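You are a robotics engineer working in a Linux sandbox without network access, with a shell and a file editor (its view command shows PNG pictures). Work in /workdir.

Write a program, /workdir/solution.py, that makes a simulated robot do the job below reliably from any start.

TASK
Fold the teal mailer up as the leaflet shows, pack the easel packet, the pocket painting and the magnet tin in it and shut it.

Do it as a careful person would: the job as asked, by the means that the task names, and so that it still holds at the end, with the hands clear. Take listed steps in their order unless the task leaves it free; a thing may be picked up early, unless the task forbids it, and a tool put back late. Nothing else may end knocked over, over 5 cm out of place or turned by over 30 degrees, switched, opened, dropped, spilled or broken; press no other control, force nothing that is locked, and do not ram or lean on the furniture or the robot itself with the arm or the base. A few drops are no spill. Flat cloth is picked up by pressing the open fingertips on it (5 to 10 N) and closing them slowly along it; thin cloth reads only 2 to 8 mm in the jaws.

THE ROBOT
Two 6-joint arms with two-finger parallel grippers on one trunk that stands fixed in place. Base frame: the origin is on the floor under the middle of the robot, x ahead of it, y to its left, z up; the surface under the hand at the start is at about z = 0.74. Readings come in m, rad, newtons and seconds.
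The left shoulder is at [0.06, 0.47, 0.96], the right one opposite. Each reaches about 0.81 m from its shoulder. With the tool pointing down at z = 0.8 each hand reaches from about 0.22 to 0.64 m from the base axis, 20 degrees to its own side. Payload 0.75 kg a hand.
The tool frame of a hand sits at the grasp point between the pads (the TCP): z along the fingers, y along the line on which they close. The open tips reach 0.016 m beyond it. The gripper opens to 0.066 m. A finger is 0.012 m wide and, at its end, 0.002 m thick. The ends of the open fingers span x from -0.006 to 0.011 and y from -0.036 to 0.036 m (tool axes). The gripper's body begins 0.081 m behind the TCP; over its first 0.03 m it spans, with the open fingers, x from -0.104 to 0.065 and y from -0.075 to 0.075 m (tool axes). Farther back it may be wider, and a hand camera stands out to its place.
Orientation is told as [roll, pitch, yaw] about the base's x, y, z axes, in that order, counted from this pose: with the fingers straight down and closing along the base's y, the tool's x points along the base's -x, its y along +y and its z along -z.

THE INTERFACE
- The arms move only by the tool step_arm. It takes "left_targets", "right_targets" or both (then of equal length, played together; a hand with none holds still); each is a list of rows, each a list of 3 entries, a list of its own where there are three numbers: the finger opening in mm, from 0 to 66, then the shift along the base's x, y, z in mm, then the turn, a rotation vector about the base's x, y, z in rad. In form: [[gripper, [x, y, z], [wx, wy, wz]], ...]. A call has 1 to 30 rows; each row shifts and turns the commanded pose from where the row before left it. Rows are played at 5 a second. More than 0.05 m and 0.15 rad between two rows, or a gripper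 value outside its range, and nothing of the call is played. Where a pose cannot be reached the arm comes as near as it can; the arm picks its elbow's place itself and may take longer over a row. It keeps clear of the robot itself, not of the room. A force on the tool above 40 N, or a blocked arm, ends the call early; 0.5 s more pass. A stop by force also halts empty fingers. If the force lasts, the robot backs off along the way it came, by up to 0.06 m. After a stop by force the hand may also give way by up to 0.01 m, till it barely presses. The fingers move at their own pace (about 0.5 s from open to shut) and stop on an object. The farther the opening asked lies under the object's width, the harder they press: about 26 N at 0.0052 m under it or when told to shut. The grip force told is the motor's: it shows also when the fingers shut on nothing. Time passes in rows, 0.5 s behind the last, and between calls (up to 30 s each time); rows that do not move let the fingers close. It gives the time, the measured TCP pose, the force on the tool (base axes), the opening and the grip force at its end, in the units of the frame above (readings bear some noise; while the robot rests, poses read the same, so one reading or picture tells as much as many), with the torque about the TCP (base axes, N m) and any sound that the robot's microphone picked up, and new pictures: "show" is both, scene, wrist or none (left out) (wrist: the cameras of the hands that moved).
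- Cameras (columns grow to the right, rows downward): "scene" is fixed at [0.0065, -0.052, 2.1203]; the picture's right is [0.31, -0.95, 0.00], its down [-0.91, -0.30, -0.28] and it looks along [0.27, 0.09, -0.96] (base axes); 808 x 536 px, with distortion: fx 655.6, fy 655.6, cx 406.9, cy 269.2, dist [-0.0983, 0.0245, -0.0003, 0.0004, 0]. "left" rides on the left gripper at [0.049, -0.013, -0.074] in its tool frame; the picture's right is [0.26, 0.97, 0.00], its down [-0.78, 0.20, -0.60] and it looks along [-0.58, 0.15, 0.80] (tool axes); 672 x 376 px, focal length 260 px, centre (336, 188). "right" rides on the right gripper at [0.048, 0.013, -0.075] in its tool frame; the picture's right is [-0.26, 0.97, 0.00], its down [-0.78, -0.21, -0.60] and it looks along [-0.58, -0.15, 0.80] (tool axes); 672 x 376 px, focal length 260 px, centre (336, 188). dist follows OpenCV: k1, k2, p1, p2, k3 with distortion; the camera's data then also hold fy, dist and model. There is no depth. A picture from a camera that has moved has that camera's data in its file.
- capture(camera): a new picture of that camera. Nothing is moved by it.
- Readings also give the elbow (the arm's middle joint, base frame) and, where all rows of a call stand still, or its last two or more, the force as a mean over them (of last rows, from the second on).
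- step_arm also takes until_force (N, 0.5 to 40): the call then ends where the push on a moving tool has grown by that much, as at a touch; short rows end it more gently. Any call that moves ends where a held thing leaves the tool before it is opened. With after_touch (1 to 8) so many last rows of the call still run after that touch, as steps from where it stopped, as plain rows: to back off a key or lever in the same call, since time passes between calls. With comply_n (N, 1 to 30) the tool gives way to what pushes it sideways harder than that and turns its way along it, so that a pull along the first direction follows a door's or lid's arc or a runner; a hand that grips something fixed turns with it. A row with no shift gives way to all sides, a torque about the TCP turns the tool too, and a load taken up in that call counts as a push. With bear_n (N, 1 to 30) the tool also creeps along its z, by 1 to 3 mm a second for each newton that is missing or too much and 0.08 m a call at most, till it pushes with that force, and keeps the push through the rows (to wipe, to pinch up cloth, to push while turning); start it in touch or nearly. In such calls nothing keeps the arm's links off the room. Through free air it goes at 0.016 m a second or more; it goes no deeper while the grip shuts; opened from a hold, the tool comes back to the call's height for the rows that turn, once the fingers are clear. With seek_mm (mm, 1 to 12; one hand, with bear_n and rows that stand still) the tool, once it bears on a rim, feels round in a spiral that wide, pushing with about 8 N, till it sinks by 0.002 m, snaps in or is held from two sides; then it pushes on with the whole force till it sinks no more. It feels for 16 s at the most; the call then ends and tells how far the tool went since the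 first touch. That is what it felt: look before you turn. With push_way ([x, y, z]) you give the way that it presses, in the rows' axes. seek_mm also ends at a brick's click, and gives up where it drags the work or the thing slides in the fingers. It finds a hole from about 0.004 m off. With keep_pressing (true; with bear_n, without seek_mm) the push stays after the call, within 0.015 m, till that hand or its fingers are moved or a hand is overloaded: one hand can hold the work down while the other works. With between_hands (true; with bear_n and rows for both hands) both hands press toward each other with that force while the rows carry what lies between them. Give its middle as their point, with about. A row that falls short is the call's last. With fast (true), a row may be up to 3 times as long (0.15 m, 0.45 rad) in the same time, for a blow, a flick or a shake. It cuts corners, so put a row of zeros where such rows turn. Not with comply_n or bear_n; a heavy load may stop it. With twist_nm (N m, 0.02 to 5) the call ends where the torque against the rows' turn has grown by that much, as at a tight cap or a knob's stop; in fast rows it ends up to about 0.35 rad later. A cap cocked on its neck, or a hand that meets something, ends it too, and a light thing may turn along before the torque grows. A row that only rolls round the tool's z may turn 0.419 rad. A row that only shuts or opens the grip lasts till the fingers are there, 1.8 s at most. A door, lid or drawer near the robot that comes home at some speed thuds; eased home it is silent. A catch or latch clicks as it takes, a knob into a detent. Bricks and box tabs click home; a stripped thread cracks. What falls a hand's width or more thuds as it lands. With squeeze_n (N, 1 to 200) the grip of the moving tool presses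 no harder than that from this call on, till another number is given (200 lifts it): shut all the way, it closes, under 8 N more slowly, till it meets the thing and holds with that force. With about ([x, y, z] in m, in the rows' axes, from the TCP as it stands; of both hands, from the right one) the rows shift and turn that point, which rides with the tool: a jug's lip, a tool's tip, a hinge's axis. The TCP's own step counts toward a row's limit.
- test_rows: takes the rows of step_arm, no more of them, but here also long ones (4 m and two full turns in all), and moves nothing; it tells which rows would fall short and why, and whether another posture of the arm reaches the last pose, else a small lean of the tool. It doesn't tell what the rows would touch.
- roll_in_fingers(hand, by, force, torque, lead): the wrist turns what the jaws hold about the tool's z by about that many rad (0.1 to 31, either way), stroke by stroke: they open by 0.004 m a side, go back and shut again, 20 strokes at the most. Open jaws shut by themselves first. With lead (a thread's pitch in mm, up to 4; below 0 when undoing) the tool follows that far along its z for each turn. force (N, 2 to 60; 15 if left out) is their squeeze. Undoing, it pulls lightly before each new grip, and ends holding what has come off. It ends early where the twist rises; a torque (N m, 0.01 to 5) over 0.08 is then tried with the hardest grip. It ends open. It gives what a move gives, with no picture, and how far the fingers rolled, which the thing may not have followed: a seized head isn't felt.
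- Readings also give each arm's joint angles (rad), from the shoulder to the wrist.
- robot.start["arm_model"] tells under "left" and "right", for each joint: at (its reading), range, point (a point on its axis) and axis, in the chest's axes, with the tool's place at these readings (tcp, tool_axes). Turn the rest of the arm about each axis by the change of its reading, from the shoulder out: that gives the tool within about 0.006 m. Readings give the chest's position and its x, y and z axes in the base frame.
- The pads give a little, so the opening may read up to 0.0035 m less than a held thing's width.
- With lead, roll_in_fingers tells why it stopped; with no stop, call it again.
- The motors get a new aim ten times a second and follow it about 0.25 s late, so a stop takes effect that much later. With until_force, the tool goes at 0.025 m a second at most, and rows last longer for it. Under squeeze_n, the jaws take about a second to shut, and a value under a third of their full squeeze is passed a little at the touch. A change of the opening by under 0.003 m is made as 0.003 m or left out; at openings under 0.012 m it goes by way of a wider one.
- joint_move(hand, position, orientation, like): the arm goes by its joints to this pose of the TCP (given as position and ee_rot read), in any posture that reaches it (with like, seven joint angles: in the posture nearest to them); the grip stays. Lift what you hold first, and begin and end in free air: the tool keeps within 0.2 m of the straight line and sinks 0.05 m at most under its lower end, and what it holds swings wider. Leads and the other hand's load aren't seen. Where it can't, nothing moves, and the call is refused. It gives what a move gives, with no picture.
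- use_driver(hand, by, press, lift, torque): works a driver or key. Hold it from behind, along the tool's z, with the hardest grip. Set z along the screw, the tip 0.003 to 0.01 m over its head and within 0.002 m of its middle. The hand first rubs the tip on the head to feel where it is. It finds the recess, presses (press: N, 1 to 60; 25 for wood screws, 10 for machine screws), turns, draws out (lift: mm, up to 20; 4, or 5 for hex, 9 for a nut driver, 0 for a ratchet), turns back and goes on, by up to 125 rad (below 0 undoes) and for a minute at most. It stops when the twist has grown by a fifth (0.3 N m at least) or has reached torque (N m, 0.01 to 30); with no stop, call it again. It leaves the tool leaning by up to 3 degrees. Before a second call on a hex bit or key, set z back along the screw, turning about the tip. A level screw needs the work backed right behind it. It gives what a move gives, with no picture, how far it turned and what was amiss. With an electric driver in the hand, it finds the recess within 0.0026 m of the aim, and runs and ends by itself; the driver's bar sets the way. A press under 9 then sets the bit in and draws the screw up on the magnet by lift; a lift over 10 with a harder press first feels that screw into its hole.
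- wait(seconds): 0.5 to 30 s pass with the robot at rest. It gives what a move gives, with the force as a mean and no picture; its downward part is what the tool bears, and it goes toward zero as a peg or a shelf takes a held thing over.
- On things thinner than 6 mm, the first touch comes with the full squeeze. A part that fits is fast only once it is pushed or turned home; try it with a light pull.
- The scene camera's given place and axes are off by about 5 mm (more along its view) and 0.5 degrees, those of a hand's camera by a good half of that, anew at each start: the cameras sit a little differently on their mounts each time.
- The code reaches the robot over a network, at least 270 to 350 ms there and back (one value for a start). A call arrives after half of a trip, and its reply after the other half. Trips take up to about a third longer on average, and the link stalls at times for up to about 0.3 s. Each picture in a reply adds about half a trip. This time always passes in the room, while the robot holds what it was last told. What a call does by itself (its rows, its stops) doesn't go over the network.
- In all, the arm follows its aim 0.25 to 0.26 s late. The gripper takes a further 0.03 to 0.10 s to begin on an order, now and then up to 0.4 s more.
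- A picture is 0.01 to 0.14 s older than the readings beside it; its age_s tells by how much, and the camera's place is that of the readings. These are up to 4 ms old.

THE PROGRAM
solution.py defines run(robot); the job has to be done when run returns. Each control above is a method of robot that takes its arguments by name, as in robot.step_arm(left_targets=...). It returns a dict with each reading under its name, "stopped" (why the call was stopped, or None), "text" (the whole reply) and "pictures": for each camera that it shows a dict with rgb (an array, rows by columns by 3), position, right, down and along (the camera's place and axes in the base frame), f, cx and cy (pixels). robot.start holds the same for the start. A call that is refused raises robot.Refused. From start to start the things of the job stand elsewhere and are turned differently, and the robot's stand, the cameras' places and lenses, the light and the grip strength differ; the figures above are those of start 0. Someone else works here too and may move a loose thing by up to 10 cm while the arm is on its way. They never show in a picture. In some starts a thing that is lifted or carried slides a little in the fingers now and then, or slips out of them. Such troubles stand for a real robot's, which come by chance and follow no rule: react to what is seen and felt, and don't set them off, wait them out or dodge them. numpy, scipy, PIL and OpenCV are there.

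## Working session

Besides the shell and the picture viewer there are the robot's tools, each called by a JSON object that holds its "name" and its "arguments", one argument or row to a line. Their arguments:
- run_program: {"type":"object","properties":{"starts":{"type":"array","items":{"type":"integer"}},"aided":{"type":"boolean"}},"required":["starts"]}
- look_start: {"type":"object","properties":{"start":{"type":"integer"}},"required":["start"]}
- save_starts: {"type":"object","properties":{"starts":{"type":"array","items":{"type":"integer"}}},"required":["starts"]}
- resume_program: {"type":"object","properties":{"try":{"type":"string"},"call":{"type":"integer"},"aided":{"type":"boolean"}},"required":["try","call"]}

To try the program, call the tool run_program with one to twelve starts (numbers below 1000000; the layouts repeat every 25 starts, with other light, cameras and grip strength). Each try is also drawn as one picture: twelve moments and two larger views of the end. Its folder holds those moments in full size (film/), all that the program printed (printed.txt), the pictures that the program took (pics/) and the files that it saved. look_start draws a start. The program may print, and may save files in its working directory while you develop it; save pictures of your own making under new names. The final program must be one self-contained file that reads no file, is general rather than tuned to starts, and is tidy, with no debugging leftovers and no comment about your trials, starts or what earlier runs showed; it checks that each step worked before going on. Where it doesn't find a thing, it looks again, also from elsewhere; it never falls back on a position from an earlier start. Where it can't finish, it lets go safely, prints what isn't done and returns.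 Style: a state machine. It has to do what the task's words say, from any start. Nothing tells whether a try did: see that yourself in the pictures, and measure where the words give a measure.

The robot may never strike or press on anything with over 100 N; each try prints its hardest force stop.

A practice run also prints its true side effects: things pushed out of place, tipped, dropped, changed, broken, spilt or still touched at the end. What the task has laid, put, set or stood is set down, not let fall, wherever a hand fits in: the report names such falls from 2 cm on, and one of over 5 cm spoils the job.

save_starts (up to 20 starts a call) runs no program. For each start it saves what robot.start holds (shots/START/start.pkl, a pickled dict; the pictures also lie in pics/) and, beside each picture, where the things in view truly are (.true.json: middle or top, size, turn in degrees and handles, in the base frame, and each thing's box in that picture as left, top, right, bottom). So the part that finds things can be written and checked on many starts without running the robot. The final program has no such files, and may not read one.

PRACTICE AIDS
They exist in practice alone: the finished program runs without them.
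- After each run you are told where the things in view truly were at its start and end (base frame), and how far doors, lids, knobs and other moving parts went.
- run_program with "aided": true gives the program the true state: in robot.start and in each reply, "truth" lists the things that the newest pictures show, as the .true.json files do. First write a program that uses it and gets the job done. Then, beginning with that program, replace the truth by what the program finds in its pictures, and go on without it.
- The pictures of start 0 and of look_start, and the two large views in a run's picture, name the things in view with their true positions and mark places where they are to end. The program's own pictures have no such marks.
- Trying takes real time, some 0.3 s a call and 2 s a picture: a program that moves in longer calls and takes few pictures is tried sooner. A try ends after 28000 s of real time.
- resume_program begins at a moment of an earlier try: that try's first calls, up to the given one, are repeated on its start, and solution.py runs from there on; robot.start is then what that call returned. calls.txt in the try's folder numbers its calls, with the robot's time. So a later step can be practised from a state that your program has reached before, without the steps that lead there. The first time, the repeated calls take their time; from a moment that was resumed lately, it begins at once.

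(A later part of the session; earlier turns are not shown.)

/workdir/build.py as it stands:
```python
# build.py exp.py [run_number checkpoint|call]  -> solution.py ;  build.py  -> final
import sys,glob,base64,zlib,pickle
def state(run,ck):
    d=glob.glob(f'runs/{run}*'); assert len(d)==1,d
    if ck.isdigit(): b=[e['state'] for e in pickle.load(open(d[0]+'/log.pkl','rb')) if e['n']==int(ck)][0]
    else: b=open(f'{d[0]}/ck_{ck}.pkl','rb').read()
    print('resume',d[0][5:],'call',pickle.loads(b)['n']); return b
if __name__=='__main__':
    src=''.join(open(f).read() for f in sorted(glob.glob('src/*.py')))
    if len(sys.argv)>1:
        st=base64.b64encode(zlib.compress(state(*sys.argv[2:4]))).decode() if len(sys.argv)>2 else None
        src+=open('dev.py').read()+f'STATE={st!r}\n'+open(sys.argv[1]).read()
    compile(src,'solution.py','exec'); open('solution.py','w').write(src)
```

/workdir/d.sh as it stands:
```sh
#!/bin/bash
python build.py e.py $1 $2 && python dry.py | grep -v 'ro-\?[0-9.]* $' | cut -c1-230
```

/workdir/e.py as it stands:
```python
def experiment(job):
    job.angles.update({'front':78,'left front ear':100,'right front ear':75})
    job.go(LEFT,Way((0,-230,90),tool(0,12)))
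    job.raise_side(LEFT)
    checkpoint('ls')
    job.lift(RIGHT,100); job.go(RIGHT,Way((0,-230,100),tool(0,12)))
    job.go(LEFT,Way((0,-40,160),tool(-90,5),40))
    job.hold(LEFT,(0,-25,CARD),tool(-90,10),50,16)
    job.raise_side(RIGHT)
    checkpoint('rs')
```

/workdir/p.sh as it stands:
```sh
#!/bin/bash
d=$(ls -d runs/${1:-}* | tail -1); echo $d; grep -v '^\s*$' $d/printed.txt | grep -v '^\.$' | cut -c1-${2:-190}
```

```bash
cd /workdir && sed -i 's/(0,-20,CARD),tool(-90,0),50,16/(0,-25,CARD),tool(-90,10),50,16/' e.py && ./d.sh 030 lfe; ls runs | tail -1
```

```text
resume 030_start22 call 102
== ls
116 5 l[-0. 25. 23.] el0.85 wr1.09-1.42 ro2.4 {'d405/left inner': 4}
117 5 l[-0. 25.  3.] el1.02 wr1.05-1.08 ro2.4 {'d405/left inner': 0}
125 8 r[ -0. -38. 119.] el1.49 wr0.82-0.83 ro0.4 {'hands': 33}
== rs
030_start22
```

{"name": "resume_program", "arguments": {
  "try": "030_start22",
  "call": 102,
  "aided": true
}}

```text
start 22: the program ran to its end; ended at 336 s after 26 calls; force stops 0; side effects: order box is still touched; picture: runs/031_start22/film.png
truly, at the start (base frame, m): teal mailer middle [0.333, -0.018, 0.75], turned -90.0 degrees; easel packet middle [0.39, -0.38, 0.757], turned 93.0 degrees; teal mailer inside top [0.337, -0.018, 0.752], turned -90.0 degrees; pocket painting middle [0.419, 0.272, 0.757], turned -141.0 degrees; magnet tin middle [0.556, 0.252, 0.757], turned -159.0 degrees; teal mailer right wall top middle [0.334, -0.179, 0.75], turned to -0.0 degrees (shut 90.0, open 0.0); teal mailer right outer wall middle [0.334, -0.141, 0.75], turned to 0.0 degrees (shut 90.0, open 0.0); teal mailer right inner wall middle [0.335, -0.216, 0.75], turned to -0.0 degrees (shut 90.0, open 0.0); teal mailer right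 back ear middle [0.421, -0.126, 0.75], turned to 0.0 degrees (shut 90.0, open 0.0); teal mailer right front ear middle [0.247, -0.128, 0.75], turned to -0.0 degrees (shut 90.0, open 0.0); teal mailer right lid wing middle [0.509, -0.119, 0.75], turned to 0.0 degrees (shut 90.0, open 0.0); teal mailer back wall middle [0.422, -0.017, 0.75], turned to -0.0 degrees (shut 90.0, open 0.0); packing board middle [0.413, -0.017, 0.744], turned -90.0 degrees; teal mailer left inner wall middle [0.331, 0.18, 0.75], turned to -0.0 degrees (shut 90.0, open 0.0); teal mailer left wall top middle [0.332, 0.143, 0.75], turned to -0.0 degrees (shut 90.0, open 0.0); teal mailer left outer wall middle [0.332, 0.105, 0.75], turned to 0.0 degrees (shut 90.0, open 0.0)
truly, at the end (base frame, m): teal mailer middle [0.415, -0.018, 0.75], turned -90.0 degrees; easel packet middle [0.391, -0.38, 0.757], turned 93.0 degrees; teal mailer inside top [0.419, -0.018, 0.752], turned -90.0 degrees; pocket painting middle [0.419, 0.272, 0.757], turned -141.0 degrees; magnet tin middle [0.556, 0.252, 0.757], turned -159.0 degrees; packing board middle [0.414, -0.017, 0.744], turned -89.0 degrees; teal mailer left front ear middle [0.377, 0.063, 0.788], turned to 100.0 degrees (shut 90.0, open 0.0); teal mailer front wall middle [0.354, -0.018, 0.784], turned to 78.2 degrees (shut 90.0, open 0.0); teal mailer left back ear middle [0.479, 0.067, 0.79], turned to 90.7 degrees (shut 90.0, open 0.0); teal mailer back wall middle [0.496, -0.017, 0.772], turned to 38.6 degrees (shut 90.0, open 0.0); teal mailer left outer wall middle [0.414, 0.105, 0.751], turned to 0.0 degrees (shut 90.0, open 0.0); teal mailer left wall top middle [0.414, 0.143, 0.751], turned to -0.4 degrees (shut 90.0, open 0.0);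 teal mailer right front ear middle [0.377, -0.109, 0.788], turned to 74.6 degrees (shut 90.0, open 0.0); teal mailer right back ear middle [0.48, -0.102, 0.79], turned to 89.3 degrees (shut 90.0, open 0.0); teal mailer right inner wall middle [0.416, -0.21, 0.774], turned to 28.5 degrees (shut 90.0, open 0.0); teal mailer right outer wall middle [0.416, -0.141, 0.753], turned to 4.7 degrees (shut 90.0, open 0.0)
truly, parts that move: teal mailer right wall top turns from 90 (shut) to 0 (open) degrees: -0 at the start, -1.4 to 12.5 on the way, -1.4 at the end; teal mailer right outer wall turns from 90 (shut) to 0 (open) degrees: 0 at the start, 0 to 4.7 on the way, 4.7 at the end; teal mailer right inner wall turns from 90 (shut) to 0 (open) degrees: -0 at the start, -0 to 52.1 on the way, 28.5 at the end; teal mailer right back ear turns from 90 (shut) to 0 (open) degrees: 0 at the start, 0 to 89.3 on the way, 89.3 at the end; teal mailer right front ear turns from 90 (shut) to 0 (open) degrees: -0 at the start, -32.3 to 163.1 on the way, 74.6 at the end; teal mailer right lid wing turns from 90 (shut) to 0 (open) degrees: 0 at the start, 0 to 0 on the way, 0 at the end; teal mailer back wall turns from 90 (shut) to 0 (open) degrees: -0 at the start, -0 to 39.3 on the way, 38.6 at the end; teal mailer left inner wall turns from 90 (shut) to 0 (open) degrees: -0 at the start, -0 to 14.9 on the way, 0.6 at the end
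-5) F(-6,-14,4) g31.2 | M(415,-18)y0 RI=14 RT=12  
124 t325 r(3,-185,66) e(3,-3,1) F(-5,-5,3) g30.1 | M(415,-18)y0 RI=52 RT=10  
125 t327 r(3,-118,114) e(3,2,-2) F(-3,-2,1) g29.7 | M(415,-18)y0 RO=5 RI=28 RT=-1  
126 t330 r(3,-38,117) e(3,0,-2) F(-5,-4,0) g29.7 | M(415,-18)y0  
127 t333 | M(415,-18)y0  
128 t336 r(2,-215,149) e(2,0,-1) F(1,-1,-2) g65.7 | M(415,-18)y0  
   see [416.5 -22.6] y-0.2 F=78 B=38 LFE=100 LBE=91 LT=10 LI=-7 RFE=75 RBE=90 RO=6~2 RT=10 RI=17~4
== checkpoint rs call 128
                                                                                                                                                                                                                                                                                                                                                                                                                                                                                                                                                                                                                                                                                                                                                                                                                                                                                                                                                                                                                                                                                                                                                                                                                                                                                                                                                                                                                                                                                                                                                                                                                                                                                                                                                                                                                                                                                                                                                                               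                                                                                                 
.
```

```bash
cd /workdir && ./p.sh
```

```text
runs/031_start22
103 t276 l(0,231,90) e(0,1,0) F(5,-3,-2) g60.0 | M(416,-16)y0 RFe=75 F=78 RBe=89 B=39 LFe=100 LBe=91  
104 t277 l(-1,226,15) e(-1,1,-4) F(1,0,2) g29.9 | M(416,-16)y0  
105 t279 l(3,223,8) e(3,-2,4) F(1,0,14) g29.3 | M(416,-16)y0  
106 t281 l(3,216,3) e(3,-1,-1) F(0,9,4) g30.9 | M(416,-16)y0  
107 t282 l(3,216,3) e(3,-1,-1) F(0,10,3) g31.4 | M(416,-16)y0  
108 t286 l(3,207,36) e(3,0,-2) F(-2,9,2) g30.9 | M(416,-16)y0 LI=15 LT=15  
109 t288 l(-2,180,65) e(-2,-2,-1) F(0,-1,-2) g29.9 | M(416,-16)y0 LI=1 LT=-0  
110 t290 l(2,120,114) e(2,1,-1) F(-4,3,2) g29.9 | M(416,-16)y0  
111 t293 l(0,38,119) e(0,1,0) F(-4,5,0) g29.9 | M(416,-16)y0  
112 t296 | M(416,-16)y0  
113 t299 l(1,214,148) e(1,-1,-2) F(0,0,-4) g65.9 | M(416,-16)y0  
   see [418.2 -18.4] y-0.2 F=78 B=37 LFE=100 LBE=91 LO=-2 LT=10 LI=-7~5 RFE=75 RBE=90
== checkpoint ls call 113
114 t302 r(0,-38,103) e(1,2,-2) F(1,0,-3) g39.7 | M(415,-18)y0  
115 t305 r(1,-230,98) e(1,0,-2) F(4,2,-2) g39.7 | M(415,-18)y0  
116 t309 l(-1,42,160) e(-1,2,0) F(-6,7,-2) g39.9 | M(415,-18)y0  
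117 t311 l(-1,26,19) e(-1,1,-4) F(-1,0,2) g49.9 | M(415,-18)y0  
118 t312 l(0,26,3) e(0,1,1) F(0,-2,20) g49.7 | M(415,-18)y0  
119 t314 r(0,-224,15) e(0,1,-4) F(1,0,2) g29.7 | M(415,-18)y0  
120 t316 r(0,-224,4) e(0,1,0) F(-2,-2,17) g29.8 | M(415,-18)y0  
121 t318 r(2,-219,4) e(2,-2,0) F(-6,-14,9) g31.1 | M(415,-18)y0  
122 t319 r(2,-219,4) e(2,-2,0) F(-6,-14,6) g31.2 | M(415,-18)y0  
123 t322 r(3,-212,32) e(3,-4,-5) F(-6,-14,4) g31.2 | M(415,-18)y0 RI=14 RT=12  
124 t325 r(3,-185,66) e(3,-3,1) F(-5,-5,3) g30.1 | M(415,-18)y0 RI=52 RT=10  
125 t327 r(3,-118,114) e(3,2,-2) F(-3,-2,1) g29.7 | M(415,-18)y0 RO=5 RI=28 RT=-1  
126 t330 r(3,-38,117) e(3,0,-2) F(-5,-4,0) g29.7 | M(415,-18)y0  
127 t333 | M(415,-18)y0  
128 t336 r(2,-215,149) e(2,0,-1) F(1,-1,-2) g65.7 | M(415,-18)y0  
   see [416.5 -22.6] y-0.2 F=78 B=38 LFE=100 LBE=91 LT=10 LI=-7 RFE=75 RBE=90 RO=6~2 RT=10 RI=17~4
== checkpoint rs call 128
```

```bash
cd /workdir && ls && wc -l src/* && cat src/a_core.py src/b_mailer.py
```

```text
D.pkl
LY.pkl
V.pkl
build.py
d.sh
dev.py
dry.py
e.py
fit0.py
fit1.py
fit2.py
fit3.py
fit4.py
gen.py
kin.py
lib0.py
lib1.py
mont.py
off.py
ov.py
p.sh
pics
poses.txt
pv.py
runs
sel.py
shots
solution.py
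src
start0
t.py
t2.py
t3.py
v
  260 src/a_core.py
   63 src/b_mailer.py
  306 src/c_vision.py
  247 src/d_job.py
  876 total
"""Fold the teal mailer, pack three things into it and shut it.

Lengths are in mm, crease and tool angles in degrees, joint angles in rad.
The mailer's frame has its origin on the board under the middle of the floor
panel, x towards the lid, y to the left and z up.
"""
from collections import namedtuple

import cv2
import numpy as np
from scipy.optimize import least_squares
from scipy.spatial.transform import Rotation

LEFT, RIGHT = 1, -1
NAME = {LEFT: "left", RIGHT: "right"}


class Trouble(Exception):
    """A step did not work out."""


# ---------------------------------------------------------------- geometry

def skew(v):
    return np.array([[0.0, -v[2], v[1]], [v[2], 0.0, -v[0]], [-v[1], v[0], 0.0]])


def spin(vector):
    """The rotation matrix of a rotation vector."""
    return cv2.Rodrigues(np.asarray(vector, float))[0]


def spin_of(matrix):
    """The rotation vector of a rotation matrix."""
    return Rotation.from_matrix(matrix).as_rotvec()


def rx(angle):
    return spin([np.radians(angle), 0, 0])


def ry(angle):
    return spin([0, np.radians(angle), 0])


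def rz(angle):
    return spin([0, 0, np.radians(angle)])


def sin(angle):
    return np.sin(np.radians(angle))


def cos(angle):
    return np.cos(np.radians(angle))


def unit(v):
    return v / (np.linalg.norm(v, axis=-1, keepdims=True) + 1e-12)


def frame(rotation=np.eye(3), origin=(0, 0, 0)):
    pose = np.eye(4)
    pose[:3, :3], pose[:3, 3] = rotation, origin
    return pose


def inverse(pose):
    return frame(pose[:3, :3].T, -pose[:3, :3].T @ pose[:3, 3])


def carry(pose, points):
    return np.asarray(points, float) @ pose[:3, :3].T + pose[:3, 3]


def nudge(six):
    """A small motion: three shifts in mm and a rotation vector in degrees."""
    return frame(spin(np.radians(six[3:])), six[:3])


def nudge_of(pose):
    return np.r_[pose[:3, 3], np.degrees(spin_of(pose[:3, :3]))]


def yaw_of(pose):
    return np.degrees(np.arctan2(pose[1, 0], pose[0, 0]))


DOWN = np.diag([-1.0, 1.0, -1.0])


def tool(yaw=0.0, out=0.0, back=0.0):
    """The right tool pointing down, turned by yaw, then leaning out and away from the robot."""
    return ry(back) @ rx(out) @ rz(yaw) @ DOWN


# -------------------------------------------------------------------- arms

TIP = (3.0, 0.0, 16.0)
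OPEN = 66.0

# A place for the tool's point `at`, the tool's turn, the finger gap and the force to exert.
Way = namedtuple("Way", "place turn gap at force", defaults=(None, None, TIP, (0, 0, 0)))


class Arm:
    """Kinematics of one arm, with its calibration and the state of its command."""

    JOINTS = [0, 1, 3, 4, 5, 6]
    PLAY = np.radians([0.2, 0.78, 0.6, 0.24, 0.2, 0.38])
    SAG = np.radians([0.0, 0.15, 0.17, 1.3, 0.4, 0.0])
    STIFFNESS = np.array([66.0, 300.0, 250.0, 40.0, 75.0, 14.0])

    def __init__(self, side, start):
        self.side, self.name = side, NAME[side]
        model = start["arm_model"][self.name]
        chest = np.array(start["chest position"]) * 1000
        self.axes = unit(np.array(model["axis"])[self.JOINTS])
        self.points = np.array(model["point"])[self.JOINTS] * 1000 + chest
        self.zero = np.array(model["at"])[self.JOINTS]
        self.range = np.array(model["range"])[self.JOINTS]
        self.end = frame(spin(spin_of(np.array(model["tool_axes"]).T)), np.array(model["tcp"]) * 1000 + chest)
        self.errors = np.zeros(18)
        self.read(start)
        self.aimed = self.q.copy()
        self.command = self.chain(self.q - self.sag(self.q))[0]
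        self.slack = np.zeros(6)
        self.load = np.zeros(3)
        self.gap_aimed = OPEN

    def read(self, reply):
        turn = Rotation.from_euler("xyz", reply[self.name + "_ee_rot"]).as_matrix() @ DOWN
        self.reading = frame(turn, np.array(reply[self.name + "_position"]) * 1000)
        self.q = self.solve(self.reading, np.array(reply[self.name + "_joint angles"])[self.JOINTS])[0]
        self.gap = reply[self.name + "_finger_gap"] * 1000
        self.force = np.array(reply[self.name + "_force"])

    def chain(self, q):
        """The tool's pose as the motors tell it, and a point and the axis of each joint."""
        turn, shift, points, axes = np.eye(3), np.zeros(3), [], []
        for point, axis, angle in zip(self.points, self.axes, q - self.zero):
            points.append(turn @ point + shift)
            axes.append(turn @ axis)
            turn = turn @ spin(axis * angle)
            shift = points[-1] - turn @ point
        return frame(turn, shift) @ self.end, np.array(points), np.array(axes)

    def solve(self, pose, q):
        """The joint angles near q for a pose, and by how much they miss it."""
        for _ in range(25):
            now, points, axes = self.chain(q)
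            miss = np.r_[pose[:3, 3] - now[:3, 3], 200 * spin_of(pose[:3, :3] @ now[:3, :3].T)]
            if np.linalg.norm(miss) < 0.02:
                break
            jac = np.r_[np.cross(axes, now[:3, 3] - points).T, 200 * axes.T]
            step = np.linalg.solve(jac.T @ jac + 9 * np.eye(6), jac.T @ miss)
            q = q + step * min(1.0, 0.4 / (abs(step).max() + 1e-9))
        return q, np.linalg.norm(miss)

    def sag(self, q):
        """How far the links' weight pulls each joint off its command."""
        pose, p, axes = self.chain(q)
        masses = [(1, 0.79, 0.3 * p[1] + 0.7 * p[2]), (2, 0.32, (p[2] + p[3]) / 2), (3, 0.41, (p[3] + p[4]) / 2),
                  (4, 0.115, (p[4] + p[5]) / 2), (5, 0.59, carry(pose, (-24, 0, -91)))]
        torque = np.zeros(6)
        for last, mass, centre in masses:
            lever = (centre - p[:last + 1]) * mass * 0.00981
            torque[:last + 1] += axes[:last + 1, 1] * lever[:, 0] - axes[:last + 1, 0] * lever[:, 1]
        return torque * self.SAG

    def stand(self, errors):
        foot = frame(origin=self.points[1])
        return foot @ nudge(errors[6:12]) @ inverse(foot)

    def true_pose(self, q=None, errors=None):
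        errors = self.errors if errors is None else errors
        return self.stand(errors) @ self.chain((self.q if q is None else q) + np.radians(errors[:6]))[0]

    def joints_for(self, pose, q):
        q, miss = self.solve(inverse(self.stand(self.errors)) @ pose, q + np.radians(self.errors[:6]))
        q = q - np.radians(self.errors[:6])
        if miss > 0.5 or q[2] < 0.42 or (q < self.range[:, 0] + 0.03).any() or (q > self.range[:, 1] - 0.03).any():
            raise Trouble(f"a pose is out of the {self.name} arm's reach")
        return q

    def course(self, ways, speed):
        """Cut ways into steps: (joint angles, finger gap, force, the point that exerts it)."""
        steps, q, gap, load = [], self.aimed, self.gap_aimed, self.load
        pose = self.true_pose(q)
        for way in ways:
            at, turn = np.array(way.at, float), pose[:3, :3]
            begin = carry(pose, at)
            shift = np.zeros(3) if way.place is None else way.place - begin
            swing = np.zeros(3) if way.turn is None else spin_of(way.turn @ turn.T)
            gap = gap if way.gap is None else way.gap
            count = int(max(np.linalg.norm(shift) / speed, np.linalg.norm(swing) / 0.115)) + 1
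            for part in np.arange(1, count + 1) / count:
                now = spin(swing * part) @ turn
                pose = frame(now, begin + shift * part - now @ at)
                q = self.joints_for(pose, q)
                steps.append((q, gap, load + (way.force - load) * part, at))
            load = np.array(way.force, float)
        return steps

    def row(self, q, gap, load, at):
        """The row for one step, led ahead of the joints' friction, sag and give."""
        self.slack = np.clip(self.slack + (q - self.aimed) / 0.001, -1, 1)
        pose, points, axes = self.chain(q)
        give = np.cross(axes, carry(pose, at) - points) @ load / 1000 / self.STIFFNESS
        command = self.chain(q - self.sag(q) + self.slack * self.PLAY + give)[0]
        shift = command[:3, 3] - self.command[:3, 3]
        swing = spin_of(command[:3, :3] @ self.command[:3, :3].T)
        shift *= min(1.0, 49.5 / (np.linalg.norm(shift) + 1e-9))
        swing *= min(1.0, 0.149 / (np.linalg.norm(swing) + 1e-9))
        self.command = frame(spin(swing) @ self.command[:3, :3], self.command[:3, 3] + shift)
        self.aimed, self.gap_aimed, self.load = q, gap, load
        return [float(gap), shift.tolist(), swing.tolist()]


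class Rig:
    """Both arms, moved along ways that are given in the base frame."""

    def __init__(self, robot):
        self.robot, self.reply = robot, robot.start
        self.arms = {side: Arm(side, robot.start) for side in NAME}

    def call(self, control, **arguments):
        try:
            self.reply = getattr(self.robot, control)(**arguments)
        except self.robot.Refused as refusal:
            raise Trouble(f"{control} was refused: {refusal}")
        for arm in self.arms.values():
            arm.read(self.reply)
        return self.reply

    def jump(self, side, pose):
        """Go to a pose by the joints; after this the commanded pose is known exactly."""
        arm = self.arms[side]
        arm.aimed = arm.q
        q = arm.course([Way(pose[:3, 3], pose[:3, :3], at=(0, 0, 0))], 40)[-1][0]
        command = arm.chain(q - arm.sag(q))[0]
        arm.command, arm.aimed, arm.slack, arm.load = command, q, np.zeros(6), np.zeros(3)
        self.call("joint_move", hand=arm.name, position=(command[:3, 3] / 1000).tolist(),
                  orientation=Rotation.from_matrix(command[:3, :3] @ DOWN).as_euler("xyz").tolist(),
                  like=np.insert(q, 2, 0.0).tolist())

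    def move(self, ways, speed=32.0, show="none", **options):
        """Play the ways of one hand or of both, given as {side: [Way, ...]}."""
        courses = {side: self.arms[side].course(ways[side], speed) for side in ways}
        length = max(map(len, courses.values()))
        for first in range(0, length, 30):
            span = range(first, min(first + 30, length))
            rows = {NAME[side] + "_targets": [self.arms[side].row(*steps[min(i, len(steps) - 1)]) for i in span]
                    for side, steps in courses.items()}
            reply = self.call("step_arm", show=show if span.stop == length else "none", **rows, **options)
            if reply["stopped"] or "out of reach" in reply["text"]:
                for side in ways:
                    self.jump(side, self.arms[side].true_pose())
                raise Trouble(f"a move ended early: {reply['stopped'] or 'out of reach'}")
        return reply


# ------------------------------------------------------------------ mailer

BOARD_Z = 748.8
CARD = 2.9
HALF_X, HALF_Y = 54.0, 88.2

Panel = namedtuple("Panel", "parent pivot axis outline")


def mirrored(half):
    """A whole outline from its left half, anticlockwise."""
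    half = np.array(half, float)
    return np.r_[half, half[::-1] * [1, -1]]


def cut_panels():
    """The panels of the flat blank, each after the one that it hangs on."""
    panels = {
        "floor": Panel(None, (0, 0), (0, 1), mirrored([(54, 88.2), (-54, 88.2)])),
        "front": Panel("floor", (-54, 0), (0, 1), mirrored([(-54, 85), (-123, 85), (-123, 11.2), (-115, 8), (-112, 2)])),
        "back": Panel("floor", (54, 0), (0, -1), mirrored([(123, 85), (54, 85)])),
        "lid": Panel("back", (123, 0), (0, -1), mirrored([(228, 77), (123, 77)])),
        "flap": Panel("lid", (228, 0), (0, -1),
                      mirrored([(291.1, 52.3), (287.7, 63.2), (278.4, 70.8), (268.4, 72.6), (228, 72.5)])),
    }
    ear = np.array([(121.2, 85), (119.4, 110.6), (105.2, 135.2), (61, 135.2), (57.2, 131.5), (57.2, 85)])
    wing = [(222, 77), (200.4, 137.4), (170.3, 137.4), (150.3, 121.8), (136.9, 106.9), (129.8, 94.5), (124.9, 77)]
    inner = [(51.3, 164.2), (48.4, 231.8), (38, 231.8), (37, 234.8), (18, 234.8), (17, 231.8)]
    inner += [(-x, y) for x, y in inner[::-1]]
    for side, name in NAME.items():
        for part, parent, pivot, outline in (
                ("front ear", "front", 85, ear[::-1] * [-1, 1]),
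                ("back ear", "back", 85, ear),
                ("wing", "lid", 77, wing),
                ("outer", "floor", 88.2, [(55.5, 88.2), (55.5, 157.3), (-55.5, 157.3), (-55.5, 88.2)]),
                ("top", name + " outer", 157.3, [(51.5, 157.3), (51.3, 164.2), (-51.3, 164.2), (-51.5, 157.3)]),
                ("inner", name + " top", 164.2, inner)):
            outline = (np.array(outline, float) * [1, side])[::side]
            panels[f"{name} {part}"] = Panel(parent, (0, pivot * side), (side, 0), outline)
    return panels


PANELS = cut_panels()
BLANK = mirrored([
    (291.1, 52.3), (287.7, 63.2), (278.4, 70.8), (268.4, 72.6), (228, 72.5), (228, 77), (222, 77.3), (200.4, 137.4),
    (170.3, 137.4), (150.3, 121.8), (136.9, 106.9), (129.8, 94.5), (124.9, 77.3), (123, 77), (123, 85), (121.1, 85.1),
    (119.4, 110.6), (105.2, 135.2), (61, 135.2), (55.5, 131.5), (55.5, 160), (51.5, 160), (48.4, 231.8), (38, 231.8),
    (37, 234.8), (18, 234.8), (17, 231.8), (-17, 231.8), (-18, 234.8), (-37, 234.8), (-38, 231.8), (-48.4, 231.8),
    (-51.5, 160), (-55.5, 160), (-55.5, 131.5), (-61, 135.2), (-105.2, 135.2), (-119.4, 110.6), (-121.1, 85.1),
    (-123, 85), (-123, 11.2), (-115, 8), (-112, 2)])


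def panel_poses(pose, angles):
    """Where the flat blank's coordinates of each panel lie when the creases have these angles."""
    poses = {"floor": pose}
    for name, panel in PANELS.items():
        if panel.parent:
            pivot = np.array([*panel.pivot, CARD / 2])
            turn = spin(np.array([*panel.axis, 0]) * np.radians(angles[name]))
            poses[name] = poses[panel.parent] @ frame(turn, pivot - turn @ pivot)
    return poses
```

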